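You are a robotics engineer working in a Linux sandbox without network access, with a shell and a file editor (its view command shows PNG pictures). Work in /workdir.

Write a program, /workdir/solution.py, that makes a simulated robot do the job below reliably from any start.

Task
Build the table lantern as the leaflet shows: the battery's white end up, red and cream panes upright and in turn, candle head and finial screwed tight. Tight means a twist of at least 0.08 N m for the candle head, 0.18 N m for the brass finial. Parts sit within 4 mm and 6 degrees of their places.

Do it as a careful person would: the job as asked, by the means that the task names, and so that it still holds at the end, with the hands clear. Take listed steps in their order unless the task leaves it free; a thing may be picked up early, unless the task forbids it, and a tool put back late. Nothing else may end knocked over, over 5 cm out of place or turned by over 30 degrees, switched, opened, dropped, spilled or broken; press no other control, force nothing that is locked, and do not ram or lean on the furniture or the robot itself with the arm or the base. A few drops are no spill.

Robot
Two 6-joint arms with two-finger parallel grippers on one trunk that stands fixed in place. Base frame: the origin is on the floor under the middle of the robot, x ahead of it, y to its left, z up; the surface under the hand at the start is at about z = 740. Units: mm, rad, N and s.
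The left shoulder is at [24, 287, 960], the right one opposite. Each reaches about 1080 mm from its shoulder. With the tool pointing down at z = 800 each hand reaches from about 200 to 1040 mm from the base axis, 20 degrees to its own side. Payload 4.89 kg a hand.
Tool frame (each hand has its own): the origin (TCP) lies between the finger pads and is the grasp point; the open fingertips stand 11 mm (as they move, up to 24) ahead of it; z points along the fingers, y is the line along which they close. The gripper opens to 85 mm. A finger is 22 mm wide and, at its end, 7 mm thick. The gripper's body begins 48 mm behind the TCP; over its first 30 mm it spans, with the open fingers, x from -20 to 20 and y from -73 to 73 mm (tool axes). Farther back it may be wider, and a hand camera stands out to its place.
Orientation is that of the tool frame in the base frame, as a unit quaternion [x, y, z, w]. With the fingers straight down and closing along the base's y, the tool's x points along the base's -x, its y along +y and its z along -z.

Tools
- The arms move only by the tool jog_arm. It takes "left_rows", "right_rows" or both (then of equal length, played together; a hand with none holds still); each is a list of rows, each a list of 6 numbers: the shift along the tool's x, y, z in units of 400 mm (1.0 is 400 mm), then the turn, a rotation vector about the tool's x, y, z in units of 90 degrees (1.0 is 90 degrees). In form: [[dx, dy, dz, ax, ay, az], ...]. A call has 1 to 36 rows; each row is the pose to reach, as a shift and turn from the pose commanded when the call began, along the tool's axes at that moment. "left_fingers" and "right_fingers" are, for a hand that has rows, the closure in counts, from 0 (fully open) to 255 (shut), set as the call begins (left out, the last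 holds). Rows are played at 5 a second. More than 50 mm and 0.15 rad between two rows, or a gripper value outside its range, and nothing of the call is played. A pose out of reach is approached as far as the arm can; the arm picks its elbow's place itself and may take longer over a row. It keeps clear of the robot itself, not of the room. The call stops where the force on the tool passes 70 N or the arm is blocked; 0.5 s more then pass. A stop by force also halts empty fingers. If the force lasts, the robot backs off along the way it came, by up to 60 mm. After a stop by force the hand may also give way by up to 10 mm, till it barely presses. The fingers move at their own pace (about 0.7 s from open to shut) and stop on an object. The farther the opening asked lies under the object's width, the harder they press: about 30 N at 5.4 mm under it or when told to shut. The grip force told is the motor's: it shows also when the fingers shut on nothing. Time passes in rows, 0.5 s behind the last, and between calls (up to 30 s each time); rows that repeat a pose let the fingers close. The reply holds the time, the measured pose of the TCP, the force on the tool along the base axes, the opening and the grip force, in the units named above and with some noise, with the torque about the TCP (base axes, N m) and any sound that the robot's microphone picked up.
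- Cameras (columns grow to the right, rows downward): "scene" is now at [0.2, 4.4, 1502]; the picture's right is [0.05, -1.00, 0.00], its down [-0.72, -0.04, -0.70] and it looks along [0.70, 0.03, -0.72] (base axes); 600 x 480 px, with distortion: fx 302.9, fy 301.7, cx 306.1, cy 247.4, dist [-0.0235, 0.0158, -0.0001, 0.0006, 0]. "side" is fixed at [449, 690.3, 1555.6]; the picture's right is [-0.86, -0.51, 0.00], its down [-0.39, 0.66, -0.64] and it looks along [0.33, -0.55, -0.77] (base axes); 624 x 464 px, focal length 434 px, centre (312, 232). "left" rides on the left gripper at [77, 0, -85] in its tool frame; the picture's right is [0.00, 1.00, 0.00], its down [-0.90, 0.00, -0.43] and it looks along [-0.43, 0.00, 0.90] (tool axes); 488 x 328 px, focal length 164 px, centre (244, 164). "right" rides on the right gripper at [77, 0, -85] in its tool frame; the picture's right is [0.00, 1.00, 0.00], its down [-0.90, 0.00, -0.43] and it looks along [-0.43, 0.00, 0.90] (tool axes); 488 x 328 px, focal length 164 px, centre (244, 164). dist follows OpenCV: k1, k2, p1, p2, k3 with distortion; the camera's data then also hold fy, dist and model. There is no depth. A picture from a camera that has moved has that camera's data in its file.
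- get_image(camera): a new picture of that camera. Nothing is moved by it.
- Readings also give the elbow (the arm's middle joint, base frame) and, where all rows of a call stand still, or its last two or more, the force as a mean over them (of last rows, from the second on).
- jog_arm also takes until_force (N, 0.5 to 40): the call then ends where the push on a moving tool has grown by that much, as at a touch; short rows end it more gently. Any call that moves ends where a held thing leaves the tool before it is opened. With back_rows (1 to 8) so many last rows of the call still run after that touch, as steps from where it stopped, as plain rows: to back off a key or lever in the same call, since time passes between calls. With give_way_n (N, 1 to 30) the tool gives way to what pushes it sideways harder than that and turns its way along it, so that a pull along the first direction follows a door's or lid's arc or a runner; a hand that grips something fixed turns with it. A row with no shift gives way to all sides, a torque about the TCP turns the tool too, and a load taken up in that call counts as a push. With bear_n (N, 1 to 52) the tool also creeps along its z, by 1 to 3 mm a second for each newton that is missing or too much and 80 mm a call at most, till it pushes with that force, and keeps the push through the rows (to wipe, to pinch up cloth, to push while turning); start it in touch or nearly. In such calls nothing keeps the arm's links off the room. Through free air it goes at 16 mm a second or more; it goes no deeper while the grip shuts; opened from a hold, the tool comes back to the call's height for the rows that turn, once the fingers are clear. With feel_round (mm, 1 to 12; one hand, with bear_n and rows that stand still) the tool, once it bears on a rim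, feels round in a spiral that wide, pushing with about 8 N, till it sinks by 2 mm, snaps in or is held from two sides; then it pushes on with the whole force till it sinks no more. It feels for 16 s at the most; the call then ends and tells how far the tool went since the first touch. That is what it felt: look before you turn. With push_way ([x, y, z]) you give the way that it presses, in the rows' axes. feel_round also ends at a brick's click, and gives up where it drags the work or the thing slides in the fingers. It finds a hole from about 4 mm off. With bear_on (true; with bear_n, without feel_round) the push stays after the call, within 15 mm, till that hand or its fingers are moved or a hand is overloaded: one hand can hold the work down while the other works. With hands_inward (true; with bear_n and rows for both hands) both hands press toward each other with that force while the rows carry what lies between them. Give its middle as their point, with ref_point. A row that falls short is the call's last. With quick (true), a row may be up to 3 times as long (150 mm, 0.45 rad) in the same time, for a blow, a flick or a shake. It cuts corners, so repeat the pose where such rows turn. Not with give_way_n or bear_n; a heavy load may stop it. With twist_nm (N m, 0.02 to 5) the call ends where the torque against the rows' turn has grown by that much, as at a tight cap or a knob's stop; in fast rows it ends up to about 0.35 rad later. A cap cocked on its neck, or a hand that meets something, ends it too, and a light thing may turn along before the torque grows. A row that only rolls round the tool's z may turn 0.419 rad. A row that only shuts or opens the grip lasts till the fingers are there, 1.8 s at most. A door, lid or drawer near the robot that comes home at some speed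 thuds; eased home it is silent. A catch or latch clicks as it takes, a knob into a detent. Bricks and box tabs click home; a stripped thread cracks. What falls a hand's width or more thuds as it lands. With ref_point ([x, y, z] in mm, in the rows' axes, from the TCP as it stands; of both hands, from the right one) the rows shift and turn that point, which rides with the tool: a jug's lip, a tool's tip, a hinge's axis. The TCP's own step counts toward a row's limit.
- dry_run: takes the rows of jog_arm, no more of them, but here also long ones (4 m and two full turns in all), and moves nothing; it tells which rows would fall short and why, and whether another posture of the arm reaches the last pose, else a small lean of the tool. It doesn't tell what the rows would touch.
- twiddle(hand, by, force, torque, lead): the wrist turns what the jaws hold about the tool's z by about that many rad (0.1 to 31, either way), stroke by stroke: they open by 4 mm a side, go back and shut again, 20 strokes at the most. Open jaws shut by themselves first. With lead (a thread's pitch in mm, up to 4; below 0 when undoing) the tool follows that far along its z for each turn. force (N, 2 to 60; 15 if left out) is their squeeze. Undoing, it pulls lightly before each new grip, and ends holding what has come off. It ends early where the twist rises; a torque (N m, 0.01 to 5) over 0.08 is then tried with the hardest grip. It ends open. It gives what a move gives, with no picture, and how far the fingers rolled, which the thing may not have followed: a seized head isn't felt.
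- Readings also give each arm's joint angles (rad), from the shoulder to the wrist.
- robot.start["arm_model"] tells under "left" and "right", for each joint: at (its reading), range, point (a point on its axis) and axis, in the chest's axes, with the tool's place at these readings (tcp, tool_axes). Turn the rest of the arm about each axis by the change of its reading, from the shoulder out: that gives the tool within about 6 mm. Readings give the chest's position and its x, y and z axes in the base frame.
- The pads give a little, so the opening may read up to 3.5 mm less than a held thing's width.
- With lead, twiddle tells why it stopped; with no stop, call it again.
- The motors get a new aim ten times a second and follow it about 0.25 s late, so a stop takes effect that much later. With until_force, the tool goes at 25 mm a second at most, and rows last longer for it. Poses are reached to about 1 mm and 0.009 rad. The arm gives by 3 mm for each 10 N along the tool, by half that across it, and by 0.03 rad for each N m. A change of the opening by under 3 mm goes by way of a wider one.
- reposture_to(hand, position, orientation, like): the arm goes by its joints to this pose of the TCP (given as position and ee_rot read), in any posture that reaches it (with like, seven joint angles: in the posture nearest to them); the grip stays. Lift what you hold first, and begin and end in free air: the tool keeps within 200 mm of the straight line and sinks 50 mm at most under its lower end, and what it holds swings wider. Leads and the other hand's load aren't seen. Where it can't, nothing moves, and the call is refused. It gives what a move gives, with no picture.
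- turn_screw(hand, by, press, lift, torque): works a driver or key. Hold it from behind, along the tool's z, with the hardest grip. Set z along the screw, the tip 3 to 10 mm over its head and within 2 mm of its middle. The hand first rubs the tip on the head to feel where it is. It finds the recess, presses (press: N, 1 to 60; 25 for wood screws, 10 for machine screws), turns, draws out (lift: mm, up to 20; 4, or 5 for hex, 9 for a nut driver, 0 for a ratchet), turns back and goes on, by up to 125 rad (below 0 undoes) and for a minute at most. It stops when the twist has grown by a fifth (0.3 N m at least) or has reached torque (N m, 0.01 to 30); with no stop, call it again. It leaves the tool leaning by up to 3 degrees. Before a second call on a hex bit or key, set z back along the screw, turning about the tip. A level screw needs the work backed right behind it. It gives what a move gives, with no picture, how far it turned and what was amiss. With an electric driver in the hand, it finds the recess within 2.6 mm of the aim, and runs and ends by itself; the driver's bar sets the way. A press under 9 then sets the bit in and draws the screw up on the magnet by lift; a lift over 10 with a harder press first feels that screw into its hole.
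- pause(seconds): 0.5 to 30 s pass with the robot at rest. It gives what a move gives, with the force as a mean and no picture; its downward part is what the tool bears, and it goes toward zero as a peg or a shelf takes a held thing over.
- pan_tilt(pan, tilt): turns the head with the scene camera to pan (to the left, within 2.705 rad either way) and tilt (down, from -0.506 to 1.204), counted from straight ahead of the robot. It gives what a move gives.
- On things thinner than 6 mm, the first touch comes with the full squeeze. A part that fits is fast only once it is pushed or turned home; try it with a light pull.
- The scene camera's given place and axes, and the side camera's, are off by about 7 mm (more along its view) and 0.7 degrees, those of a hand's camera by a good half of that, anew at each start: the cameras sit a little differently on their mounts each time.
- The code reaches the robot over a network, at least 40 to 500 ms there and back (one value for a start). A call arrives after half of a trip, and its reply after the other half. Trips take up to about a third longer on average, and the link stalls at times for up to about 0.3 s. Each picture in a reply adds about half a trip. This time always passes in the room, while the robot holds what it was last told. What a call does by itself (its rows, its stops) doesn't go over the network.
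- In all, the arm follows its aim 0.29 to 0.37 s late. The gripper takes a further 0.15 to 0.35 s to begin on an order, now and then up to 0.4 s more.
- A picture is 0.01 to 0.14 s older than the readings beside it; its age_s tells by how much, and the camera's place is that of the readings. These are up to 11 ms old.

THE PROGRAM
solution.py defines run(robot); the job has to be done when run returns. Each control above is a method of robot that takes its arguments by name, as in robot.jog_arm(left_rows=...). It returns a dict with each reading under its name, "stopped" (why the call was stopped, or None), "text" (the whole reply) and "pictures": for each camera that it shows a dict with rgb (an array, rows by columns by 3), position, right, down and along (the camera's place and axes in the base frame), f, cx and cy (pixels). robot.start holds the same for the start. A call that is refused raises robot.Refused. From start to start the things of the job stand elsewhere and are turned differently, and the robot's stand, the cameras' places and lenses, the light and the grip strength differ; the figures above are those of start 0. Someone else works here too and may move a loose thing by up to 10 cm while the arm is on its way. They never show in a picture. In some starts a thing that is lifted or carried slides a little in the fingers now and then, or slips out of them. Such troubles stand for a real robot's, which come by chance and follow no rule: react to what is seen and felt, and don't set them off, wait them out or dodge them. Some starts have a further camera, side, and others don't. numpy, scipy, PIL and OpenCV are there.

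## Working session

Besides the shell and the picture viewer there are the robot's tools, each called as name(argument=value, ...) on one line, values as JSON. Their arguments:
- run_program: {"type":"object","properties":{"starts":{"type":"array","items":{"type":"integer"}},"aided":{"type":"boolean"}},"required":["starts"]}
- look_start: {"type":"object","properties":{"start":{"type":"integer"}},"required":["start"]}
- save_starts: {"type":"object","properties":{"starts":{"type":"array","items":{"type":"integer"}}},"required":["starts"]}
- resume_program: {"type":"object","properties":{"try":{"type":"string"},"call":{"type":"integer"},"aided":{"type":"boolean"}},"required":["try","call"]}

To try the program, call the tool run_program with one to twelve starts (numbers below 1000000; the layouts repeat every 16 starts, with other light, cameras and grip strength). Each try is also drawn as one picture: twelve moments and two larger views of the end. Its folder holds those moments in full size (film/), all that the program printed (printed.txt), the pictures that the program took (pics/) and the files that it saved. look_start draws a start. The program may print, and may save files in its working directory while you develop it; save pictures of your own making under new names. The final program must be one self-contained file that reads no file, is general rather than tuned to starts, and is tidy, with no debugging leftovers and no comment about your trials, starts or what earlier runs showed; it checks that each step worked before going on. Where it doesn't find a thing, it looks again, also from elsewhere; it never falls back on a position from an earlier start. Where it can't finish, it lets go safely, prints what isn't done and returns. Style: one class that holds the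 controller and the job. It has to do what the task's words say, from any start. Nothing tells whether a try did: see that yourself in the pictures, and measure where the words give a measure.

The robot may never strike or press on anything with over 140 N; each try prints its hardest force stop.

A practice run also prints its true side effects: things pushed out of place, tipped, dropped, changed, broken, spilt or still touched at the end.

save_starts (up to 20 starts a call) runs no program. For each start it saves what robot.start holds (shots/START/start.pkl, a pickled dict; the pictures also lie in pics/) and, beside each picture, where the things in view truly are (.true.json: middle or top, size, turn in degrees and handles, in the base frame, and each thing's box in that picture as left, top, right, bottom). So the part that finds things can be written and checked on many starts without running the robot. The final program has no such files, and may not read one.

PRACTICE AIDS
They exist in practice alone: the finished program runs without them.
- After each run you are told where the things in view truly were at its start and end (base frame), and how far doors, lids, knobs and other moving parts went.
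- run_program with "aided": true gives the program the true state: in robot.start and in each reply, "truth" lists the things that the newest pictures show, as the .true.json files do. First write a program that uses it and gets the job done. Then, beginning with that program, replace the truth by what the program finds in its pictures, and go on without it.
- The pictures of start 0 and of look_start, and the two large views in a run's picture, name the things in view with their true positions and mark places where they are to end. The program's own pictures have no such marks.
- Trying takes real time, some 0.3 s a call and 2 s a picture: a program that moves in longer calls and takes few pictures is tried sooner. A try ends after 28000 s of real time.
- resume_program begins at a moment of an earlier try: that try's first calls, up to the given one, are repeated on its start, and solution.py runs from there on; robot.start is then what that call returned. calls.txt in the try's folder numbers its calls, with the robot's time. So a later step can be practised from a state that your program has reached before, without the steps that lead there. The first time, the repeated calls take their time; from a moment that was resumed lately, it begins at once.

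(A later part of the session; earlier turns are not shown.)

```bash
cd /workdir; cat src/b_vision.py
```

```text
# ---------------------------------------------------------------- pictures

def make_view(picture, lens, opening):
    """A hand camera's picture. Its lens record holds the corrections that calibration finds."""
    axes = np.array([picture["right"], picture["down"], picture["along"]], float).T
    told = twist(picture["position"], Rotation.from_matrix(axes).as_rotvec())
    rgb = cv2.GaussianBlur(np.asarray(picture["rgb"], np.float32), (0, 0), 0.6)
    return Record(rgb=rgb, told=told, tool=told @ inverse(CAMERA_MOUNT), lens=lens, f=picture["f"],
                  centre=np.array([picture["cx"], picture["cy"]]) - 0.5, maps=None,
                  gripper=[planes_of(solid) for solid in hand_solids(opening)[:7]])


def camera_of(view):
    return view.told @ twist(view.lens.error[:3], view.lens.error[3:6])


def project(view, points):
    local = carry(inverse(camera_of(view)), points)
    focal = view.f * (1 + view.lens.error[6])
    return focal * local[..., :2] / np.maximum(local[..., 2:], 1.0) + view.centre


def in_picture(view, pixels, border=3):
    size = np.array(view.rgb.shape[1::-1])
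    return ((pixels > border) & (pixels < size - 1 - border)).all(axis=-1)


def behind_gripper(view, points, grow):
    to_tool = inverse(view.tool)
    local, eye = carry(to_tool, points), carry(to_tool, camera_of(view)[:3, 3])
    return np.any([hidden(local, eye, planes, grow) for planes in view.gripper], axis=0)


def colour_maps(view):
    """How much each pixel looks like each material, judged against the table's own colour."""
    if view.maps is not None:
        return view.maps
    rows, columns = np.mgrid[:view.rgb.shape[0]:2, :view.rgb.shape[1]:2]
    rays = np.dstack([(columns - view.centre[0]) / view.f, (rows - view.centre[1]) / view.f,
                      np.ones(rows.shape)])
    covered = behind_gripper(view, carry(camera_of(view), 400 * rays.reshape(-1, 3)), 4)
    covered = cv2.resize(covered.reshape(rows.shape).astype(np.uint8), view.rgb.shape[1::-1])
    if view.lens.white is None:
        grid = np.array(list(itertools.product(range(600, 950, 10), range(-300, 600, 10), [TABLE])))
        pixels = project(view, grid)
        column, row = pixels[in_picture(view, pixels)].astype(int).T
        seen = view.rgb[row, column][covered[row, column] == 0]
        view.lens.white = np.median(seen[seen[:, 1] > 0.85 * np.median(seen[:, 1])], axis=0)
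    red, light, blue = np.log((view.rgb + 6) / (view.lens.white + 6)).transpose(2, 0, 1)
    warm, sunny = red - light, light - blue
    table = (ramp(np.abs(warm), 0.1, 0.06) * ramp(np.abs(sunny - 0.05), 0.16, 0.11)
             * ramp(light, -0.8, -0.6) * (1 - covered))
    contrast = light - cv2.blur(light * table, (71, 71)) / (cv2.blur(table, (71, 71)) + 1e-3)
    plain = ramp(np.abs(warm), 0.14, 0.07)
    wood = np.maximum(ramp(warm - sunny, 0.1, 0.28), ramp(warm, 0.38, 0.55) * ramp(sunny, 0.8, 0.6))
    view.maps = {
        "wood": wood * ramp(warm, 0.02, 0.1),
        "red": ramp(warm, 0.6, 1.0),
        "green": ramp(-warm, 0.15, 0.35) * ramp(sunny, -0.4, -0.25),
        "blue": ramp(-warm - sunny, 0.2, 0.55) * ramp(-sunny, 0.1, 0.22) * ramp(-warm, 0.04, 0.12),
        "brass": ramp(sunny - warm, 0.2, 0.5) * ramp(warm, -0.1, 0),
        "yellow": ramp(sunny, 0.15, 0.35) * ramp(light, -0.7, -0.35),
        "pine": ramp(warm, 0.07, 0.15) * ramp(sunny, 0.04, 0.14) * (1 - wood),
        "white": ramp(contrast, 0.06, 0.22) * plain * ramp(np.abs(sunny + 0.02), 0.2, 0.1),
        "frost": ramp(-contrast, 0.04, 0.16) * plain * ramp(np.abs(sunny + 0.1), 0.16, 0.08)
        * ramp(light, -1.0, -0.8),
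        "paper": ramp(-sunny, 0.06, 0.12) * plain * ramp(light, -0.5, -0.25),
        "table": table,
        "open": 1.0 - covered}
    view.maps = {name: values.astype(np.float32) for name, values in view.maps.items()}
    return view.maps


def sample(picture, pixels):
    return cv2.remap(picture, pixels.astype(np.float32), None, cv2.INTER_LINEAR)


def without(view, solids):
    """The view with what these convex bodies (given by their corners) cover ruled out."""
    maps = dict(colour_maps(view))
    maps["open"] = maps["open"].copy()
    for corners in solids:
        if (carry(inverse(camera_of(view)), corners)[:, 2] > 20).all():
            outline = cv2.convexHull(project(view, corners).round().astype(np.int32))
            cv2.fillConvexPoly(maps["open"], outline, 0.0)
    return Record(**{**vars(view), "maps": maps})


def colour_score(shape, places, axes, views):
    """How well the colours in the views agree with a part at each of these places."""
    score = 0.0
    for colour, probes, weight in shape.colours:
        points = places[:, None] + probes @ axes[:3, :3].T
        total = count = 0.0
        for view in views:
            maps, pixels = colour_maps(view), project(view, points)
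            seen = sample(maps["open"], pixels)
            total += (seen * sample(maps[colour], pixels)).sum(axis=1)
            count += seen.sum(axis=1)
        score += weight * total / np.maximum(count, min(1.5, 0.5 * len(views)) * len(probes))
    return score / sum(weight for _, _, weight in shape.colours if weight > 0)


def colour_candidates(shape, heading, views, allowed, count):
    """The best places on the table for a part turned about so, by colour, as (score, pose)."""
    step = float(np.clip(shape.radius / 8, 4, 14))
    xs, ys = np.arange(440, 1200, step), np.arange(-620, 860, step)
    places = np.stack(np.meshgrid(xs, ys, [TABLE]), axis=-1).reshape(-1, 3)
    places = places[allowed(places)]
    if not len(places):
        return []
    yaws = heading + (np.zeros(1) if not shape.period else np.arange(-30, 30, 7.5)
                      if shape.period == 60 else np.arange(-36, 37, 6))
    scores = np.array([np.concatenate([colour_score(shape, chunk, turn("z", yaw), views) for chunk
                                       in np.array_split(places, len(places) // 8000 + 1)])
                       for yaw in yaws])
    best, found = scores.max(axis=0), []
    for _ in range(count):
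        index = best.argmax()
        place, yaw, score = places[index], yaws[scores[:, index].argmax()], best[index]
        nearby = place + np.mgrid[-3:4, -3:4, :1].reshape(3, -1).T * step / 3
        for angle in yaw + np.arange(-4.5, 5, 1.5) if shape.period else [0]:
            finer = colour_score(shape, nearby, turn("z", angle), views)
            if finer.max() > score:
                place, yaw, score = nearby[finer.argmax()], angle, finer.max()
        found.append((score, upright(*place, yaw)))
        best = np.where(np.linalg.norm(places - place, axis=1) < shape.radius + 25, -9, best)
    return found


GRID = np.mgrid[400:1250:5, -700:950:5, TABLE:TABLE + 1].transpose(1, 2, 3, 0)[:, :, 0]


def on_grid(values, places):
    cells = np.rint((places[..., :2] - GRID[0, 0, :2]) / 5).astype(int)
    cells = np.clip(cells, 0, np.array(values.shape) - 1)
    return values[cells[..., 0], cells[..., 1]]


def away(place):
    """For each cell of the grid, its level distance from a place."""
    return np.linalg.norm(GRID[..., :2] - place[:2], axis=-1)


def bare_table(views):
    """The cells of the grid at which some view shows the bare table top."""
    seen = np.max([sample(colour_maps(view)["table"], project(view, GRID)) for view in views], axis=0)
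    labels = ndimage.label(ndimage.binary_opening(seen > 0.5, np.ones((3, 3))))[0]
    middle = labels[(np.abs(GRID[..., :2] - (780, 100)) < (180, 400)).all(axis=-1)]
    return labels == np.bincount(middle[middle > 0]).argmax()


def depth_inside(cells):
    """For each cell of the grid, how far it lies inside a region; below 0 outside."""
    return 5 * (ndimage.distance_transform_edt(cells) - ndimage.distance_transform_edt(~cells))


# ---------------------------------------------------------------- fitting models to edges

def visible_edges(shape, pose, view, others):
    """The model's edge samples that this view shows: points, pixels, and normals in the picture."""
    eye = camera_of(view)[:3, 3]
    own_eye = carry(inverse(pose), eye)
    one = ((own_eye - shape.points) * shape.one).sum(axis=1) > 0
    other = ((own_eye - shape.points) * shape.other).sum(axis=1) > 0
    bend = (shape.one * shape.other).sum(axis=1)
    chosen = np.flatnonzero((one != other) | (one & other & ((bend < 0.8) | (bend > 0.9999))))
    for planes in shape.planes:
        chosen = chosen[~hidden(shape.points[chosen], own_eye, planes, -0.4)]
    points = carry(pose, shape.points[chosen])
    keep = in_picture(view, project(view, points)) & ~behind_gripper(view, points, 2.5)
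    for planes in others:
        keep[keep] = ~hidden(points[keep], eye, planes, 0.3)
    chosen, points = chosen[keep], points[keep]
    pixels = project(view, points)
    along = project(view, points + shape.tangents[chosen] @ pose[:3, :3].T) - pixels
    return Record(view=view, points=points, pixels=pixels, normals=unit(along)[:, ::-1] * (-1, 1),
                  weight=np.minimum(np.linalg.norm(along, axis=1) * 1.6, 1.0)
                  * np.where((one != other)[chosen], 1.0, 0.5))


def edge_profiles(edges, reach):
    """Edge strength across each sample: offsets in pixels, raw slope, and a share from 0 to 1."""
    offsets = np.arange(-reach - 0.5, reach + 0.51, 0.25)
    across = edges.pixels[:, None] + edges.normals[:, None] * offsets[:, None]
    along = edges.normals[:, None, ::-1] * (1, -1)
    colour = np.mean([cv2.remap(edges.view.rgb, (across + k * along).astype(np.float32), None,
                                cv2.INTER_CUBIC, borderMode=cv2.BORDER_REPLICATE)
                      for k in (-1, 0, 1)], axis=0)
    slope = np.linalg.norm(colour[:, 4:] - colour[:, :-4], axis=2)
    relative = (slope / (colour[:, 2:-2].mean(axis=2) + 30)) ** 2
    return offsets[2:-2], slope, relative / (relative + 0.09 ** 2)


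def edge_offsets(edges, reach):
    """Where the picture's edge lies from each sample, in pixels, and how clear it is."""
    offsets, slope, share = edge_profiles(edges, reach + 0.5)
    peaks = (slope[:, 1:-1] >= slope[:, :-2]) & (slope[:, 1:-1] > slope[:, 2:])
    liking = peaks * slope[:, 1:-1] * np.exp(-(offsets[1:-1] / reach) ** 2)
    rows, best = np.arange(len(slope)), liking.argmax(axis=1) + 1
    before, peak, after = (slope[rows, best + k] for k in (-1, 0, 1))
    between = 0.5 * (before - after) / np.minimum(before - 2 * peak + after, -1e-6)
    return offsets[best] + 0.25 * np.clip(between, -1, 1), share[rows, best] * peaks.any(axis=1)


def edge_weights(edges, offsets, share, reach):
    return edges.weight * share / (1 + (offsets / (0.3 * reach)) ** 2) / 0.6 ** 2


def edge_jacobians(edges, pivot):
    """How the samples move across their edges with the part's pose and with the lens error."""
    view, camera = edges.view, camera_of(edges.view)
    local = carry(inverse(camera), edges.points)
    outward = ((edges.pixels - view.centre) * edges.normals).sum(axis=1, keepdims=True)
    slope = np.c_[view.f * edges.normals, -outward] / local[:, 2:]
    world = slope @ camera[:3, :3].T
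    return (np.c_[world, np.cross(edges.points - pivot, world)],
            np.c_[-slope, np.cross(slope, local), outward])


def freedom(x=0.0, y=0.0, z=0.0, roll=0.0, pitch=0.0, yaw=0.0, axes=np.eye(4)):
    """How far a pose may be off along and about some axes, as a matrix of standard steps."""
    spread = np.r_[x, y, z, np.radians([roll, pitch, yaw])]
    return np.kron(np.eye(2), axes[:3, :3]) * spread


def search_pose(shape, pose, views, spread, pivot, others, random):
    """The pose within the spread at which the model's edges meet the most edges in the views."""
    sets = [visible_edges(shape, pose, view, others) for view in views]
    sets = [edges for edges in sets if len(edges.points)]
    if not sets:
        return np.zeros(6)
    moves = np.concatenate([edge_jacobians(edges, pivot)[0] for edges in sets]) @ spread
    reach = float(np.clip(np.ceil(2.5 * np.linalg.norm(moves, axis=1).max()), 2, 30))
    share = np.concatenate([edge_profiles(edges, reach)[2] * 1.5 * edges.weight[:, None]
                            for edges in sets])
    share = (share - 0.7 * ndimage.uniform_filter1d(share, 21, axis=1)) / len(share)
    tries, rows = np.zeros((1, 6)), np.arange(len(share))
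    for scale, count in ((1.1, 2500), (0.3, 800), (0.1, 400)):
        tries = np.r_[tries, tries[random.integers(len(tries), size=count)]
                      + random.normal(size=(count, 6)) * scale * spread.any(axis=0)]
        columns = np.clip(np.rint((tries @ moves.T + reach) * 4).astype(int), 0, share.shape[1] - 1)
        scores = share[rows, columns].sum(axis=1) - 0.004 * (tries ** 2).sum(axis=1)
        tries = tries[np.argsort(-scores)[:12]]
    return spread @ tries[0]


def edges_met(edges, offsets, share):
    return (edges.weight * ramp(share, 0.1, 0.4) * ramp(np.abs(offsets), 1.3, 0.6)).sum()


def height_support(shape, pose, view, others):
    """Of the model's edges that tell its height, the share that the view shows at this pose."""
    edges = visible_edges(shape, pose, view, others)
    if not len(edges.points):
        return 0.0
    edges.weight = edges.weight * edge_jacobians(edges, pose[:3, 3])[0][:, 2] ** 2
    return edges_met(edges, *edge_offsets(edges, 1.5)) / (edges.weight.sum() + 1)


def fit_pose(shape, pose, views, spread, others=(), pivot=(0, 0, 0), search=True):
    """Fits a model to the views. Gives the pose, the share of its edges found, and its doubt."""
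    random = np.random.default_rng(0)
    pivot, step = carry(pose, pivot), np.zeros(6)
    for scale in (1.0, 0.35) if search else ():
        step += search_pose(shape, nudged(pose, step, pivot), views, spread * scale,
                            pivot + step[:3], others, random)
    amount, support, seen = np.linalg.pinv(spread) @ step, 0.0, 0
    for reach in (2.5, 2.0, 1.5, 1.5):
        step = spread @ amount
        normal, pull, found, total = np.eye(6), -amount, 0.0, 0.0
        for view in views:
            edges = visible_edges(shape, nudged(pose, step, pivot), view, others)
            if len(edges.points):
                offsets, share = edge_offsets(edges, reach)
                moves = edge_jacobians(edges, pivot + step[:3])[0] @ spread
                weights = edge_weights(edges, offsets, share, reach)
                normal += moves.T @ (moves * weights[:, None])
                pull += moves.T @ (offsets * weights)
                found += edges_met(edges, offsets, share)
                total += edges.weight.sum()
        amount = amount + np.linalg.solve(normal, pull)
        support, seen = found / max(total, 6.0), total
    return Record(pose=nudged(pose, spread @ amount, pivot), support=support, seen=seen,
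                  doubt=spread @ np.linalg.solve(normal, spread.T))


def calibrate(shape, pose, views, others):
    """Adjusts the lenses' errors and a part's place together to fit the views; gives the place."""
    lenses = list({id(view.lens): view.lens for view in views}.values())
    stiffness = np.tile(np.array([3, 3, 3, 0.006, 0.006, 0.006, 0.01]) ** -2.0, len(lenses))
    for reach in (7, 6, 5, 4, 4, 3, 3, 2.5, 2, 2, 1.5, 1.5, 1.5):
        normal = np.diag(np.r_[stiffness, 0.01, 0.01, 100])
        pull = np.r_[-stiffness * np.concatenate([lens.error for lens in lenses]), 0, 0, 0]
        for view in views:
            edges = visible_edges(shape, pose, view, others)
            if len(edges.points):
                offsets, share = edge_offsets(edges, reach)
                by_pose, by_lens = edge_jacobians(edges, pose[:3, 3])
                moves = np.hstack([by_lens * (lens is view.lens) for lens in lenses]
                                  + [by_pose[:, (0, 1, 5)]])
                weights = edge_weights(edges, offsets, share, reach)
                normal += moves.T @ (moves * weights[:, None])
                pull += moves.T @ (offsets * weights)
        *changes, x, y, yaw = np.linalg.solve(normal, pull)
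        for lens, change in zip(lenses, np.reshape(changes, (-1, 7))):
            lens.error = lens.error + change
        pose = nudged(pose, np.array([x, y, 0, 0, 0, yaw]), pose[:3, 3])
    return pose
```

```bash
cd /workdir; sed -n 1,400p src/c_controller.py
```

```text
# ---------------------------------------------------------------- the job

def grip_rule(heights, width, yaws=range(0, 360, 15), tilts=(0, 15, 30), spare=24, lift=12):
    """Where and how a part is pinched, how much wider the jaws open, and how far it is lifted."""
    return Record(heights=heights, width=width, yaws=yaws, tilts=tilts, spare=spare, lift=lift)


def seat_rule(entry, force, short=4.0, twist=None, lead=None):
    """The height from which a part goes straight down, its push, how far short it may stop,
    and for a screwed part the twist (N m) that it is given and its thread's pitch."""
    return Record(entry=entry, force=force, short=short, twist=twist, lead=lead)


GRIPS = {
    "base": grip_rule((48,), 25),
    "battery": grip_rule((42,), 14),
    "candle head": grip_rule((26,), 34, tilts=(0,)),
    "chimney": grip_rule((86,), 53, spare=22),
    "post": grip_rule((120, 127), 19, yaws=(60, 90, 120, 240, 270, 300), spare=11, lift=30),
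    "pane": grip_rule((106, 114, 122), 4, yaws=(0, 180), spare=14, lift=28),
    "crown": grip_rule((42,), 24, yaws=range(0, 360, 60)),
    "roof": grip_rule((46,), 46, yaws=range(0, 360, 60), tilts=(0,)),
    "finial": grip_rule((19.5,), 26, tilts=(0,)),
}
SEATS = {
    "battery": seat_rule(65, 6, short=12),
    "candle head": seat_rule(81, 5, short=7, twist=0.13, lead=1.5),
    "chimney": seat_rule(120, 6, short=3),
    "post": seat_rule(26, 10),
    "pane": seat_rule(152.5, 6, short=12),
    "crown": seat_rule(152.5, 10, short=3),
    "roof": seat_rule(220, 8),
    "finial": seat_rule(220.5, 5, short=10.5, twist=0.26, lead=1.25),
}
RACKS = {"post rack": ("post", POST_RACK, freedom(1.2, 1.2, 0, 0.7, 0.7, 1.5)),
         "pane rack": ("pane", PANE_RACK, freedom(0.8, 0.5, 0, 2.5, 0.3, 0.5))}
PROBES = [(0, 0), (0, 0), (0, 1.5), (0, -1.5), (1.5, 0), (-1.5, 0), (0, 0),
          (1.5, 2.6), (-1.5, -2.6), (-1.5, 2.6), (1.5, -2.6), (3, 0), (-3, 0)]
SAFE_HEIGHT = TABLE + 175
ATTEMPTS = 6


class LanternBuilder:
    """Controls the two arms and builds the lantern with them."""

    def __init__(self, robot):
        self.robot = robot
        self.readings = dict(robot.start)
        self.aim = {hand: self.tool(hand) for hand in HANDS}
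        self.lenses = {hand: Record(error=np.zeros(7), white=None) for hand in HANDS}
        self.parts = {}
        self.held = None
        self.overview = []
        self.bare = None

    def note(self, *words):
        pass

    def mark(self, tag):
        pass

    # ------------------------------------------------------------ moving

    def call(self, control, **arguments):
        reply = getattr(self.robot, control)(**arguments)
        self.readings.update(reply)
        if self.held:
            self.set_pose(self.held.part, self.tool(self.held.hand) @ self.held.pose)
        return reply

    def tool(self, hand):
        rotation = Rotation.from_quat(self.readings[hand + "_ee_rot"])
        return twist(self.readings[hand + "_position"], rotation.as_rotvec())

    def opening(self, hand):
        return float(np.clip(self.readings[hand + "_grip_width"], 0, 85))

    def force(self, hand):
        return np.array(self.readings[hand + "_wrist_force"], float)

    def play(self, hand, poses, **options):
        """Takes the tool through the poses. Gives the reason if the move was stopped."""
        stopped = None
        while poses and not stopped:
            batch, poses = poses[:20], poses[20:]
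            steps = [inverse(self.aim[hand]) @ pose for pose in batch]
            rows = [np.r_[step[:3, 3] / 400, rotvec_of(step) / (np.pi / 2)].tolist() for step in steps]
            stopped = self.call("jog_arm", **{hand + "_rows": rows}, **options)["stopped"]
            miss = inverse(batch[-1]) @ self.tool(hand)
            arrived = np.linalg.norm(miss[:3, 3]) < 5 and np.linalg.norm(rotvec_of(miss)) < 0.02
            self.aim[hand] = batch[-1] if arrived and not stopped else self.tool(hand)
            if self.held and self.held.hand == hand and not self.holding(stopped):
                kind, self.held = self.held.part.kind, None
                raise RuntimeError(f"the {kind} slipped out of the fingers")
        return stopped

    def holding(self, stopped):
        """Whether the last move's readings say that the part is still in the fingers."""
        narrowed = self.held.width - self.opening(self.held.hand)
        return "left the tool" not in (stopped or "") and narrowed < min(self.held.width / 2, 8)

    def glide(self, hand, *goals, step=40):
        """Moves through free air, in straight lines from goal to goal."""
        poses = [self.aim[hand]]
        for goal in goals:
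            poses += straight_way(hand, poses[-1], goal, step)
        stopped = self.play(hand, poses[1:] + poses[-1:])
        if stopped:
            raise RuntimeError(f"the {hand} arm was stopped: {stopped}")

    def rise(self, hand, height, step=12):
        self.glide(hand, shift(z=height) @ self.aim[hand], step=step)

    def settle(self, hand, goal, tip=(0, 0, 0), tolerance=0.6):
        """Corrects the tool's pose until a point that rides with it is where the goal puts it."""
        self.glide(hand, goal, step=20)
        for _ in range(8):
            tool = self.tool(hand)
            miss, lean = carry(goal, tip) - carry(tool, tip), rotvec_of(goal @ inverse(tool))
            if np.hypot(*miss[:2]) < tolerance and abs(miss[2]) < 1.2 and np.linalg.norm(lean) < 0.009:
                break
            self.aim[hand] = tool
            self.play(hand, [nudged(tool, np.r_[miss, lean * (np.linalg.norm(lean) > 0.005)],
                                    carry(tool, tip))])
            tolerance += 0.04
        self.aim[hand] = self.tool(hand)

    def lower(self, hand, depth, force, step=2.5):
        """Goes straight down by depth, or less if it meets this force. Tells whether it did."""
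        count = max(1, int(np.ceil(depth / step)))
        poses = [shift(z=-depth * (k + 1) / count) @ self.aim[hand] for k in range(count)]
        return bool(self.play(hand, poses, until_force=force))

    def set_jaws(self, hand, opening):
        counts = int(np.clip(round(255 * (1 - opening / 85.5)), 0, 255))
        self.play(hand, [self.aim[hand]] * 2, **{hand + "_fingers": counts})

    def room(self, hand, pose, opening, solids):
        """The distance from the hand, the wrist and what is held to the solids, at this pose."""
        points, room = hand_skin(int(np.ceil(opening / 2) * 2))
        if self.held and self.held.hand == hand:
            skin = carry(self.held.pose, MODELS[self.held.part.kind].skin)
            points, room = np.r_[points, skin], np.r_[room, np.full(len(skin), 2)]
        return clearance(np.r_[carry(pose, points), posture(hand, pose).joints],
                         np.r_[room, 65, 65, 65], solids)

    def travel(self, hand, goal):
        """Parks the other hand and takes this one to the goal."""
        self.park(HANDS[hand == "left"])
        self.cross(hand, goal)

    def park(self, hand):
        if np.linalg.norm(self.aim[hand][:3, 3] - PARKED[hand][:3, 3]) > 20:
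            self.cross(hand, PARKED[hand])

    def cross(self, hand, goal):
        """Goes up, across and down to the goal, by the lowest way that is well clear."""
        start, opening = self.aim[hand], self.opening(hand)
        loaded = self.held and self.held.hand == hand
        solids = self.obstacles()
        ends = min(25, *(self.room(hand, pose, opening, solids) - 3 for pose in (start, goal)))
        lowest = max(start[2, 3], goal[2, 3])
        if not loaded and np.linalg.norm((goal - start)[:2, 3]) > 30:
            lowest = max(lowest, SAFE_HEIGHT + 25)
        best = None
        for height in lowest + np.array([0, 15, 30, 60, 90, 120, 160, 200, 250]):
            tops = [within_reach(hand, shift(z=height - pose[2, 3]) @ pose) for pose in (start, goal)]
            up, across, down = (min(self.room(hand, pose, opening, solids)
                                    for pose in straight_way(hand, *leg, 30))
                                for leg in zip([start, *tops], [*tops, goal]))
            spare = min(across - 22, min(up, down) - ends)
            if best is None or spare > best[0]:
                best = spare, across, tops
            if spare >= 0:
                break
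        if best[1] < 3:
            raise RuntimeError(f"the {hand} arm finds no clear way")
        self.glide(hand, *best[2], goal, step=30 if loaded else 45)

    # ------------------------------------------------------------ what is where

    def members(self, frame):
        return [part for part in self.parts.values() if part.frame is frame]

    def shape_of(self, frame):
        return assembly(MODELS[frame.kind], [(MODELS[part.kind], inverse(frame.pose) @ part.pose)
                                             for part in self.members(frame)])

    def set_pose(self, frame, pose):
        for part in self.members(frame):
            part.pose = pose @ inverse(frame.pose) @ part.pose
        frame.pose = pose

    def others(self, *left_out):
        return [part for part in self.parts.values()
                if not any(one is part or one is part.frame for one in left_out)]

    def obstacles(self, *left_out, with_held=False):
        left_out += (self.held.part,) if self.held and not with_held else ()
        return [planes for part in self.others(*left_out)
                for planes in carried_planes(MODELS[part.kind], part.pose)]

    # ------------------------------------------------------------ looking

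    def look(self, hand):
        picture = self.robot.get_image(camera=hand)["pictures"][hand]
        view = make_view(picture, self.lenses[hand], self.opening(hand))
        if self.held and self.held.hand == hand:
            self.set_pose(self.held.part, view.tool @ self.held.pose)
        return view

    def survey(self, offset=(0, 0)):
        """Looks over the whole table from high up, with both hands."""
        stations = [("left", 600, 600, 12), ("left", 730, 400, 5), ("left", 600, 120, 12),
                    ("right", 620, -300, 12), ("right", 650, -20, 8)]
        self.overview = []
        for hand, x, y, tilt in stations:
            pose = shift(x + offset[0], y + offset[1], 1110) @ downward(0, tilt)
            self.travel(hand, within_reach(hand, pose))
            self.overview.append(self.look(hand))
        self.bare = bare_table(self.overview)

    def candidates(self, part, views, near=False):
        """Fits at the places on the table where the views may show the part, the best first."""
        shape, others = self.shape_of(part), self.others(part)
        solids = self.obstacles(part, with_held=True)
        table = depth_inside(ndimage.binary_fill_holes(self.bare))

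        def allowed(places):
            free = on_grid(table, places) > (-10 if shape.radius < 50 else -220)
            if near:
                free &= np.linalg.norm(places - part.pose[:3, 3], axis=1) < 130
            for planes in solids:
                free &= ((places + (0, 0, 5)) @ planes[:, :3].T + planes[:, 3]).max(axis=1) \
                    > min(shape.radius / 2, 20)
            return free

        corners = [carry(other.pose, solid) for other in others for solid in MODELS[other.kind].solids]
        masked = [without(view, corners) for view in views] if shape.radius < 50 else views
        count = 1 if shape.radius > 50 else 2 if near else 5
        found = []
        for colour, pose in colour_candidates(shape, yaw_of(part.pose), masked, allowed, count):
            fit = fit_pose(shape, pose, views, freedom(8, 8, yaw=3 * bool(shape.period)), solids)
            self.note("  candidate", part.kind, round(colour, 2), fit)
            if colour > 0.15 and fit.support > 0.35:
                found.append((colour + fit.support, fit))
        return [fit for _, fit in sorted(found, key=lambda entry: -entry[0])]

    def track(self, part, view, spread=3.0):
        """Measures a part on the table anew, also if it has moved. Tells whether the view shows it."""
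        shape = MODELS[part.kind] if part.kind in RACKS else self.shape_of(part)
        solids = self.obstacles(part, with_held=True)
        if part.kind in RACKS:
            solids += [planes for member in self.members(part)
                       for planes in carried_planes(MODELS[member.kind], member.pose)]
        spread = freedom(spread, spread, yaw=spread / 2 * bool(shape.period))
        fit = fit_pose(shape, part.pose, [view], spread, solids)
        if fit.support < 0.6 and fit.seen > 12:
            self.note("  poor", part.kind, fit)
            for found in self.candidates(part, [view], near=True):
                found = fit_pose(shape, found.pose, [view], spread, solids)
                if found.support > max(fit.support + 0.1, 0.55) and found.seen > 12:
                    fit = found
        self.note("  track", part.kind, fit, fit.pose[:2, 3] - part.pose[:2, 3])
        if fit.support > 0.45:
            self.set_pose(part, fit.pose)
        return fit.support > 0.45

    def track_members(self, rack, view):
        """Measures how each part stands in its rack."""
        for part in self.members(rack):
            spread = np.kron(np.eye(2), part.pose[:3, :3]) @ RACKS[rack.kind][2]
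            fit = fit_pose(MODELS[part.kind], part.pose, [view], spread, self.obstacles(part))
            self.note("  in rack", fit, fit.pose[:3, 3] - part.pose[:3, 3])
            if fit.support > 0.55 and fit.seen > 20:
                part.pose = fit.pose

    def viewpoint(self, hand, target, height, yaw, tilt=0):
        """A pose from which the hand looks along its fingers at the target; None if there is none."""
        pose = shift(*target) @ downward(yaw, tilt) @ shift(z=-height)
        fits = posture(hand, pose).spare > 0 and abs(posture(hand, pose).roll) < 168
        return pose if fits and self.room(hand, pose, self.opening(hand), self.obstacles()) > 20 else None

    def nearer_hand(self, place):
        return min(HANDS, key=lambda hand: np.linalg.norm(place - SHOULDERS[hand]))

    def look_closely(self, part):
        """Looks at a part from above, with the hand that reaches it best."""
        hand = self.nearer_hand(part.pose[:3, 3])
        height = max(SAFE_HEIGHT + 25, TABLE + self.shape_of(part).height + 60)
        solids, best = self.obstacles(part), None
        heading = posture(hand, part.pose @ downward()).heading
        for yaw in heading + np.array([0, 40, -40, 80, -80, 120, -120, 160, -160]):
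            pose = within_reach(hand, shift(*part.pose[:2, 3], height) @ downward(yaw))
            eye, skin = carry(pose, CAMERA_MOUNT[:3, 3]), carry(part.pose, MODELS[part.kind].skin)
            shown = 1 - np.mean(np.any([hidden(skin, eye, planes, 0) for planes in solids], axis=0))
            score = shown - abs(yaw - heading) / 2000 + min(self.room(hand, pose, 85, solids) - 20, 0)
            if best is None or score > best[0]:
                best = score, pose
        self.travel(hand, best[1])
        return self.look(hand)

    def find(self, part):
        """Finds a part in the overview, looking again from elsewhere if need be."""
        for offset in (None, (110, -90), (-60, 80), (60, 150)):
            if offset:
                self.survey(offset)
            for fit in self.candidates(part, self.overview)[:3]:
                self.set_pose(part, fit.pose)
                if MODELS[part.kind].radius > 50 or self.track(part, self.look_closely(part), 5):
                    return
        raise RuntimeError(f"the {part.kind} was not found")

    def add(self, kind):
        part = self.parts[kind] = Record(kind=kind, pose=upright(0, 0, 0), frame=None)
        if kind in RACKS:
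            member, seats, _ = RACKS[kind]
            for number, seat in enumerate(seats):
                self.parts[f"{member} {number}"] = Record(kind=member, pose=seat, frame=part)
        self.find(part)

    def view_base(self, hand):
        """Views of the base from all round, as far as the hand gets there."""
        base, views = self.parts["base"], []
        heading = posture(hand, base.pose @ downward()).heading
        for yaw, height, tilt in ((0, 230, 0), (-75, 200, 0), (-155, 190, 0), (-90, 110, 0), (-50, 120, 30),
                                  (0, 95, 0), (50, 120, 30), (85, 110, 0), (160, 130, 0), (80, 220, 0)):
            poses = (self.viewpoint(hand, base.pose[:3, 3] + (0, 0, 10), height + more, heading + yaw,
                                    tilt + lean) for lean in (0, 15, 30) for more in (0, 40, 80))
            pose = next((pose for pose in poses if pose is not None), None)
            if pose is not None:
                self.travel(hand, pose)
                view, before = self.look(hand), base.pose[:3, 3]
                self.track(base, view, 4)
                views = views + [view] if np.linalg.norm(base.pose[:3, 3] - before) < 20 else [view]
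        return views

    def calibrate_camera(self, hand):
        """Corrects a hand camera's mounting errors. Tells whether it had views from all round."""
        base, lens = self.parts["base"], self.lenses[hand]
        for _ in range(3):
            views, error, solids = self.view_base(hand), lens.error, self.obstacles(base)
            if len(views) < 3:
                return False
            pose = calibrate(MODELS["base"], base.pose, views, solids)
            fits = [fit_pose(MODELS["base"], pose, [view], freedom(0.3, 0.3), solids, search=False)
                    for view in views]
            self.note("calibrated", hand, len(views), lens.error * (1, 1, 1, 1e3, 1e3, 1e3, 100), np.array([fit.support for fit in fits]))
            if min(fit.support for fit in fits) > 0.6:
                self.set_pose(base, pose)
                return len(views) > 8
            lens.error = error
            self.relocate(base)
        raise RuntimeError(f"the {hand} camera could not be calibrated")

    def relocate(self, part):
        """Looks for a part where it was, and then all over the table."""
        if not self.track(part, self.look_closely(part), 5):
            self.survey()
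            self.find(part)

    def sort_panes(self):
        """The panes in the order in which they are set in: the three red ones, then the cream ones."""
        rack = self.parts["pane rack"]
        views = [self.look_closely(rack)]
        self.track(rack, views[0], 5)
        self.track_members(rack, views[0])
        hand = self.nearer_hand(rack.pose[:3, 3])
        for side in (-70, 70):
            place = carry(rack.pose, (0, side, 0))
            self.travel(hand, within_reach(hand, shift(*place[:2], self.aim[hand][2, 3]) @ downward()))
            views.append(self.look(hand))

        def redness(pane):
            face = carry(pane.pose, [(x, 0, z) for x in (-22, -8, 8, 22) for z in range(35, 120, 10)])
            values = []
            for view in views:
                eye, pixels = camera_of(view)[:3, 3], project(view, face)
                covered = np.any([hidden(face, eye, planes, 2) for planes in self.obstacles(pane)], axis=0)
                slant = np.abs(unit(face - eye) @ pane.pose[:3, 1])
                shown = in_picture(view, pixels) & ~covered & ~behind_gripper(view, face, 3) & (slant > 0.15)
                values += list(sample(colour_maps(view)["red"], pixels[None])[0, shown])
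            self.note("  redness", len(values), np.mean(values or [0.3]))
            return np.mean(values or [0.3])

        panes = self.members(rack)
        red = np.argsort(np.argsort([-redness(pane) for pane in panes])) < 3
        return [panes[k] for k in np.argsort(~red, kind="stable")]

    # ------------------------------------------------------------ picking up

    def comfort(self, hand, pose, opening, solids, rise):
        """What a pose costs in reach, wrist roll and room, with a rise above it; inf if barred."""
        stance, raised = posture(hand, pose), posture(hand, shift(z=rise) @ pose)
        spare = min(stance.spare, raised.spare)
        if spare < 0 or abs(stance.roll) > 168:
            return np.inf
        room = self.room(hand, pose, opening, solids)
```

```bash
cd /workdir; sed -n 400,760p src/c_controller.py
```

```text
        room = self.room(hand, pose, opening, solids)
        return np.inf if room < 1.5 else (max(0, 25 - spare) + 3 * max(0, 15 - room)
                                          + abs(stance.roll) / 30)

    def turned_seats(self, kind, seat):
        return [seat @ turn("z", yaw) for yaw in np.arange(0, 360, MODELS[kind].period or 15)]

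    def plan_grasp(self, part, seat, rise):
        """The hand and the tool's pose on the part that suit both its place and its seat."""
        rule, solids, known = GRIPS[part.kind], self.obstacles(part), {}
        opening = rule.width + rule.spare

        def cost(hand, pose, rise):
            key = hand, pose.round(2).tobytes()
            if key not in known:
                known[key] = self.comfort(hand, pose, opening, solids, rise)
            return known[key]

        best = np.inf, None, None
        for hand, height, tilt, yaw in itertools.product(HANDS, rule.heights, rule.tilts, rule.yaws):
            grasp = shift(z=height) @ downward(yaw, tilt) @ shift(z=12 - fingertips(rule.width))
            total = tilt + 2.5 * (height - rule.heights[0]) + 8 * (part.kind == "post" and yaw % 180 != 90)
            total += cost(hand, part.pose @ grasp, rule.lift + 5)
            if total < best[0]:
                total += min(cost(hand, pose @ grasp, rise) for pose in self.turned_seats(part.kind, seat))
            if total < best[0]:
                best = total, hand, grasp
                plan = hand, height, tilt, yaw, round(total)
        if best[1] is None:
            raise RuntimeError(f"no hand can take the {part.kind} to its place")
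        self.note("plan", part.kind, plan)
        return best[1:]

    def sight(self, part, view, spread):
        """Checks that the view shows the part where the hand is going, and measures it."""
        before = part.pose[:3, 3]
        if not self.track(part.frame or part, view, spread):
            raise RuntimeError(f"the {part.kind} is not where it was")
        if part.frame:
            self.track_members(part.frame, view)
        if np.linalg.norm(part.pose[:3, 3] - before) > 15:
            raise RuntimeError(f"the {part.kind} has moved")

    def pick(self, part, seat, rise):
        """Takes a part up, in a grip with which it can come down on the seat from the rise above."""
        rule = GRIPS[part.kind]
        hand, grasp = self.plan_grasp(part, seat, rise)
        pinch = carry(grasp, (0, 0, fingertips(rule.width) - 12))
        above = MODELS[part.kind].height + 22 - pinch[2]
        pose = part.pose @ grasp
        self.travel(hand, within_reach(hand, shift(z=max(above + 20, SAFE_HEIGHT + 25 - pose[2, 3])) @ pose))
        self.set_jaws(hand, 85)
        self.sight(part, self.look(hand), 4)
        self.glide(hand, within_reach(hand, shift(z=above) @ part.pose @ grasp))
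        self.sight(part, self.look(hand), 2)
        pose = part.pose @ grasp
        self.set_jaws(hand, rule.width + rule.spare)
        self.settle(hand, within_reach(hand, shift(z=above) @ pose), tolerance=1.0)
        if self.play(hand, straight_way(hand, self.aim[hand], pose, 4), until_force=6):
            raise RuntimeError(f"the fingers met something at the {part.kind}")
        self.settle(hand, pose)
        self.set_jaws(hand, 0)
        self.note("  gripped", self.opening(hand), self.readings[hand + "_gripper_force"], self.force(hand))
        if not max(rule.width - 3.5, 2) < self.opening(hand) < rule.width + 3:
            raise RuntimeError(f"the {part.kind} was missed")
        pose = inverse(self.tool(hand)) @ part.pose
        pose = shift(y=-carry(pose, pinch)[1]) @ pose
        self.held = Record(part=part, hand=hand, pose=pose, first=pose, pinch=pinch, above=above,
                           width=self.opening(hand))
        frame, part.frame, rest = part.frame, None, part.pose
        self.rise(hand, rule.lift, step=8)
        self.note("  lifted", self.opening(hand), self.force(hand))
        self.measure_held(self.look(hand))
        if self.slid() > above / 4:
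            self.lower(hand, rule.lift + 3, 4)
            self.release()
            part.frame = frame
            self.set_pose(part, rest)
            raise RuntimeError(f"the {part.kind} slid in the fingers and was set back")

    def backdrop(self, tool):
        """The share of the held part's lower edges that the camera sees against the bare table."""
        shape = MODELS[self.held.part.kind]
        points = carry(tool @ self.held.pose, shape.skin[shape.skin[:, 2] < 20][::3])
        eye = carry(tool, CAMERA_MOUNT[:3, 3])
        behind = eye + (points - eye) * (eye[2] - TABLE - 1) / np.maximum(eye[2] - points[:, 2:], 1)
        covered = [hidden(behind, eye, planes, 6) for planes in self.obstacles()]
        return np.mean(on_grid(self.bare, behind) & ~np.any(covered, axis=0))

    def measure_held(self, view):
        """Measures the part in the fingers: it may have slid down in them, or swung."""
        held, solids = self.held, self.obstacles()
        shape, pose = MODELS[held.part.kind], view.tool @ held.pose
        slides = np.arange(-2.25, 36, 0.75)
        scores = [height_support(shape, shift(z=-slide) @ pose, view, solids) + 0.12 * (abs(slide) < 2)
                  for slide in slides]
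        slide = slides[np.argmax(scores)] * (max(scores) > 0.5)
        pinch, yaw = held.pinch, 0.4 * bool(shape.period)
        still = freedom(0.25, 0.25, 0.5, 0.12, 0.08, yaw, axes=view.tool)
        swung = freedom(1.5, 0.3, 1.5, 0.3, 3, yaw, axes=view.tool)
        spreads = (still, swung) if self.backdrop(view.tool) > 0.8 or shape.radius > 50 else (still,)
        fits = [fit_pose(shape, shift(z=-slide) @ pose, [view], spread, solids, pinch, spread is swung)
                for spread in spreads]
        fit = fits[int(np.argmax([fit.support - 0.08 * k for k, fit in enumerate(fits)]))]
        change = inverse(view.tool) @ fit.pose
        self.note("  in hand", slide, round(max(scores), 2), np.array([one.support for one in fits]), "pinch",
                  carry(change, pinch) - carry(held.first, pinch), "foot",
                  change[:3, 3] - held.first[:3, 3], np.degrees(rotvec_of(change @ inverse(held.first))))
        if fit.support > 0.4:
            held.pose = inverse(view.tool) @ fit.pose
            self.set_pose(held.part, fit.pose)

    def slid(self):
        """How far the held part has slid in the fingers."""
        held = self.held
        return (carry(held.pose, held.pinch) - carry(held.first, held.pinch))[2]

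    # ------------------------------------------------------------ setting down

    def best_seat(self, seat, rise):
        """Of the seat's like turns, the one that suits the hand as it holds the part."""
        held, rule = self.held, GRIPS[self.held.part.kind]
        solids, self.held = self.obstacles(), None
        seats = self.turned_seats(held.part.kind, seat)
        costs = [self.comfort(held.hand, pose @ inverse(held.pose), rule.width + rule.spare, solids, rise)
                 + abs(wrap(yaw_of(pose) - yaw_of(held.part.pose))) / 60 for pose in seats]
        self.held = held
        return seats[int(np.argmin(costs))]

    def release(self):
        """Opens the jaws and lifts them clear of the part."""
        held, rule, self.held = self.held, GRIPS[self.held.part.kind], None
        self.set_jaws(held.hand, rule.width + rule.spare)
        self.rise(held.hand, held.above + 10)

    def put_down(self, place):
        """Stands the held part on the table."""
        hand, part = self.held.hand, self.held.part
        place = self.best_seat(place, 20)
        self.travel(hand, shift(z=20) @ place @ inverse(self.held.pose))
        self.measure_held(self.look(hand))
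        self.settle(hand, shift(z=5) @ place @ inverse(self.held.pose), tolerance=1.5)
        touched = self.lower(hand, 14, 4, step=1.5)
        self.note("  put down", touched, part.pose[:3, 3], self.force(hand))
        self.release()
        self.set_pose(part, upright(*part.pose[:2, 3], TABLE, yaw_of(part.pose)))
        self.sight(part, self.look(hand), 3)

    def step_aside(self):
        """Takes the held part beside the base, to where the camera sees both of them well."""
        hand, solids = self.held.hand, self.obstacles()
        places = [within_reach(hand, shift(*offset) @ self.aim[hand])
                  for radius in (130, 180) for offset in ring(12, radius, 20)]
        places = [pose for pose in places if self.room(hand, pose, self.opening(hand), solids) > 15]

        def merit(pose):
            beside = carry(inverse(pose), self.parts["base"].pose[:3, 3])
            return self.backdrop(pose) + abs(beside[1]) / 600

        if places:
            self.travel(hand, max(places, key=merit))
            self.check_seating(self.look(hand))

    def check_seating(self, view, spread=2.0):
        self.track(self.parts["base"], view, spread)
        self.measure_held(view)

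    def set_in(self, seat):
        """Lowers the held part on its seat, trying round about if it meets a rim; gives the seat."""
        base, held = self.parts["base"], self.held
        hand, rule = held.hand, SEATS[held.part.kind]
        rise = rule.entry - seat[2, 3]
        seat = inverse(base.pose) @ self.best_seat(base.pose @ seat, rise + 12)

        def tool_over(x, y, height):
            return base.pose @ seat @ shift(x, y, height) @ inverse(held.pose)

        def height_left():
            return held.part.pose[2, 3] - TABLE - seat[2, 3]

        for attempt, (x, y) in enumerate(PROBES):
            if (x, y) == (0, 0):
                if attempt:
                    self.step_aside()
                self.travel(hand, within_reach(hand, tool_over(0, 0, rise + 30)))
                self.check_seating(self.look(hand))
            self.settle(hand, tool_over(x, y, rise + 2), held.pose[:3, 3])
            first = (inverse(base.pose @ seat) @ held.part.pose)[:3, 3]
            touched = self.lower(hand, height_left() + 8, rule.force * (1 + attempt / 12),
                                 step=2.5 if rise < 30 else 4)
            self.check_seating(self.look(hand), 1)
            self.note("DOWN", held.part.kind, attempt, touched, first, (inverse(base.pose @ seat) @ held.part.pose)[:3, 3])
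            if touched and height_left() < rule.short:
                return seat
            self.rise(hand, rise + 6 - height_left(), step=8)
        raise RuntimeError(f"the {held.part.kind} does not go into its place")

    def screw(self):
        """Turns the held part until it is tight, and lets it go."""
        hand, part, slid = self.held.hand, self.held.part, self.slid()
        rule, grip, held, self.held = SEATS[part.kind], GRIPS[part.kind], self.held, None
        if slid > 2:
            self.set_jaws(hand, grip.width + 10)
            self.lower(hand, slid, 4)
        for _ in range(5):
            reply = self.call("twiddle", hand=hand, by=25, force=15, torque=rule.twist, lead=rule.lead)
            self.aim[hand] = self.tool(hand)
            self.note("  twiddle", self.aim[hand][:3, 3] - self.parts["base"].pose[:3, 3])
            if "torque asked for" in reply["text"]:
                break
        self.held = held
        self.release()
        if "torque asked for" not in reply["text"]:
            raise RuntimeError(f"the {part.kind} does not get tight")

    def install(self, part, seat):
        """Takes a part to its seat on the base, and checks that it sits there."""
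        base, rule = self.parts["base"], SEATS[part.kind]
        if not self.held:
            self.pick(part, base.pose @ seat, rule.entry - seat[2, 3] + 12)
        hand = self.held.hand
        seat = self.set_in(seat)
        if rule.twist:
            self.screw()
        else:
            self.release()
        part.frame, part.pose = base, base.pose @ seat
        view = self.look(hand)
        self.track(base, view, 5 if rule.twist else 2)
        heights = np.arange(-6, 16, 0.75)
        scores = [height_support(MODELS[part.kind], shift(z=height) @ part.pose, view, self.obstacles(part))
                  for height in heights]
        fit = fit_pose(MODELS[part.kind], part.pose, [view], freedom(0.7, 0.7, 1, 0.3, 0.3, 1), self.obstacles(part))
        self.note("SEATED", part.kind, fit, fit.pose[:3, 3] - part.pose[:3, 3], heights[np.argmax(scores)], round(max(scores), 2))

    # ------------------------------------------------------------ the site

    def free_table(self, movable):
        """For each cell, its distance from the table's rim and from all but the movable parts."""
        free = self.bare.copy()
        for part in movable:
            free |= self.footprint(part)
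        for part in self.others(*movable):
            sides = ConvexHull(carry(part.pose, MODELS[part.kind].skin)[:, :2]).equations
            free &= (GRID[..., :2] @ sides[:, :2].T + sides[:, 2]).max(axis=-1) > 0
        return depth_inside(free)

    def footprint(self, part):
        """The cells of the table that a part covers or shades."""
        rim = np.median([GRID[column.argmax(), 0, 0] for column in self.bare.T if column.any()])
        return (away(part.pose[:3, 3]) < MODELS[part.kind].radius + 15) & (GRID[..., 0] >= rim)

    def move(self, part, place):
        if not self.held:
            self.bare |= self.footprint(part)
            self.pick(part, place, 20)
        self.put_down(place)

    def make_site(self):
        """Clears a place that both arms reach well, and stands the base there."""
        base = self.parts["base"]
        needs = {"battery": 125, "candle head": 132, "chimney": 140, "finial": 158, "roof": 210}
        loose = [self.parts[kind] for kind in needs]
        left, right = (away(SHOULDERS[hand]) for hand in HANDS)
        cost = (1.5 * np.maximum(left - 750, 0) + 0.8 * np.maximum(right - 775, 0)
                + 0.02 * away(base.pose[:3, 3]) + 22 * (away(base.pose[:3, 3]) > 4))
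        for part in loose:
            cost += (away(part.pose[:3, 3]) < needs[part.kind]) * (70 if part.kind == "roof" else 25)
        cost += 5 * np.maximum(108 - self.free_table([base, *loose]), 0)
        cost += 5 * np.maximum(200 - away(self.parts["crown"].pose[:3, 3]), 0)
        site = GRID.reshape(-1, 3)[cost.argmin()]
        self.note("site", site, cost.min(), on_grid(left, site), on_grid(right, site))
        for part in loose:
            if np.linalg.norm(part.pose[:2, 3] - site[:2]) < needs[part.kind]:
                room = self.free_table([part]) - MODELS[part.kind].radius
                cost = (away(part.pose[:3, 3]) + 8 * np.maximum(45 - room, 0) + 50 * np.maximum(10 - room, 0)
                        + 20 * np.maximum(needs[part.kind] + 20 - away(site), 0)
                        + 5 * np.maximum(np.minimum(left, right) - 800, 0))
                place = upright(*GRID.reshape(-1, 3)[cost.argmin()], yaw_of(part.pose))
                self.note("park", part.kind, place[:3, 3], cost.min())
                self.persist(self.move, part, place)
        if np.linalg.norm(base.pose[:2, 3] - site[:2]) > 4:
            toward = site - SHOULDERS["right"]
            self.persist(self.move, base, upright(*site, np.degrees(np.arctan2(toward[1], toward[0]))))

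    # ------------------------------------------------------------ mishaps

    def persist(self, step, part, place):
        """Does a step with a part. After a mishap it takes stock and begins the step anew."""
        for _ in range(ATTEMPTS):
            try:
                return step(part, place)
            except RuntimeError as mishap:
                print(f"{mishap}; trying again")
                self.recover(part, str(mishap))
        raise RuntimeError(f"the {part.kind} could not be handled")

    def recover(self, part, mishap):
        self.mark(f"mishap {self.calls}")
        if self.held:
            return
        for hand in HANDS:
            if self.aim[hand][2, 3] < SAFE_HEIGHT + 25:
                if self.opening(hand) < GRIPS[part.kind].width + GRIPS[part.kind].spare - 3:
                    self.set_jaws(hand, GRIPS[part.kind].width + GRIPS[part.kind].spare)
                self.glide(hand, within_reach(hand, shift(z=SAFE_HEIGHT + 25 - self.aim[hand][2, 3]) @ self.aim[hand]), step=15)
        if "slipped" in mishap:
            hand = min(HANDS, key=lambda hand: np.linalg.norm((self.aim[hand] - part.pose)[:2, 3]))
            self.set_jaws(hand, 85)
            self.look(hand)
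            self.look_closely(Record(kind=part.kind, pose=upright(*part.pose[:2, 3], TABLE), frame=None))
            raise KeyError("dropped")
        self.relocate(part.frame or part)

    # ------------------------------------------------------------ the whole job

    def prepare(self):
        for hand in HANDS:
            self.rise(hand, max(1120 - self.aim[hand][2, 3], 0), step=40)
        self.survey()
        for kind in ("base", "leaflet", "post rack", "pane rack", "crown", "roof"):
            self.add(kind)
        rough = [hand for hand in HANDS if not self.calibrate_camera(hand)]
        for kind in ("chimney", "candle head", "finial", "battery"):
            self.add(kind)
        self.mark("found")
        self.make_site()
        for hand in rough:
            self.calibrate_camera(hand)
        self.mark("cal")

    def build(self):
        parts, base = self.parts, self.parts["base"]
        steps = [(parts["battery"], shift(z=32.5)), (parts["candle head"], shift(z=54.3)),
                 (parts["chimney"], shift(z=26))]
        steps += [(parts[f"post {k}"], seat) for k, seat in enumerate(POST_SEATS)]
        for part, seat in steps:
            if part.frame is not base:
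                self.persist(self.install, part, seat)
                self.mark(self.name(part))
        if not hasattr(self, "panes"):
            self.panes = self.sort_panes()
        steps = list(zip(self.panes, PANE_SEATS[::2] + PANE_SEATS[1::2]))
        steps += [(parts["crown"], shift(z=142)), (parts["roof"], shift(z=160)), (parts["finial"], shift(z=206))]
        for part, seat in steps:
            if part.frame is not base:
                self.persist(self.install, part, seat)
                self.mark(self.name(part))
        for hand in HANDS:
            self.park(hand)
```

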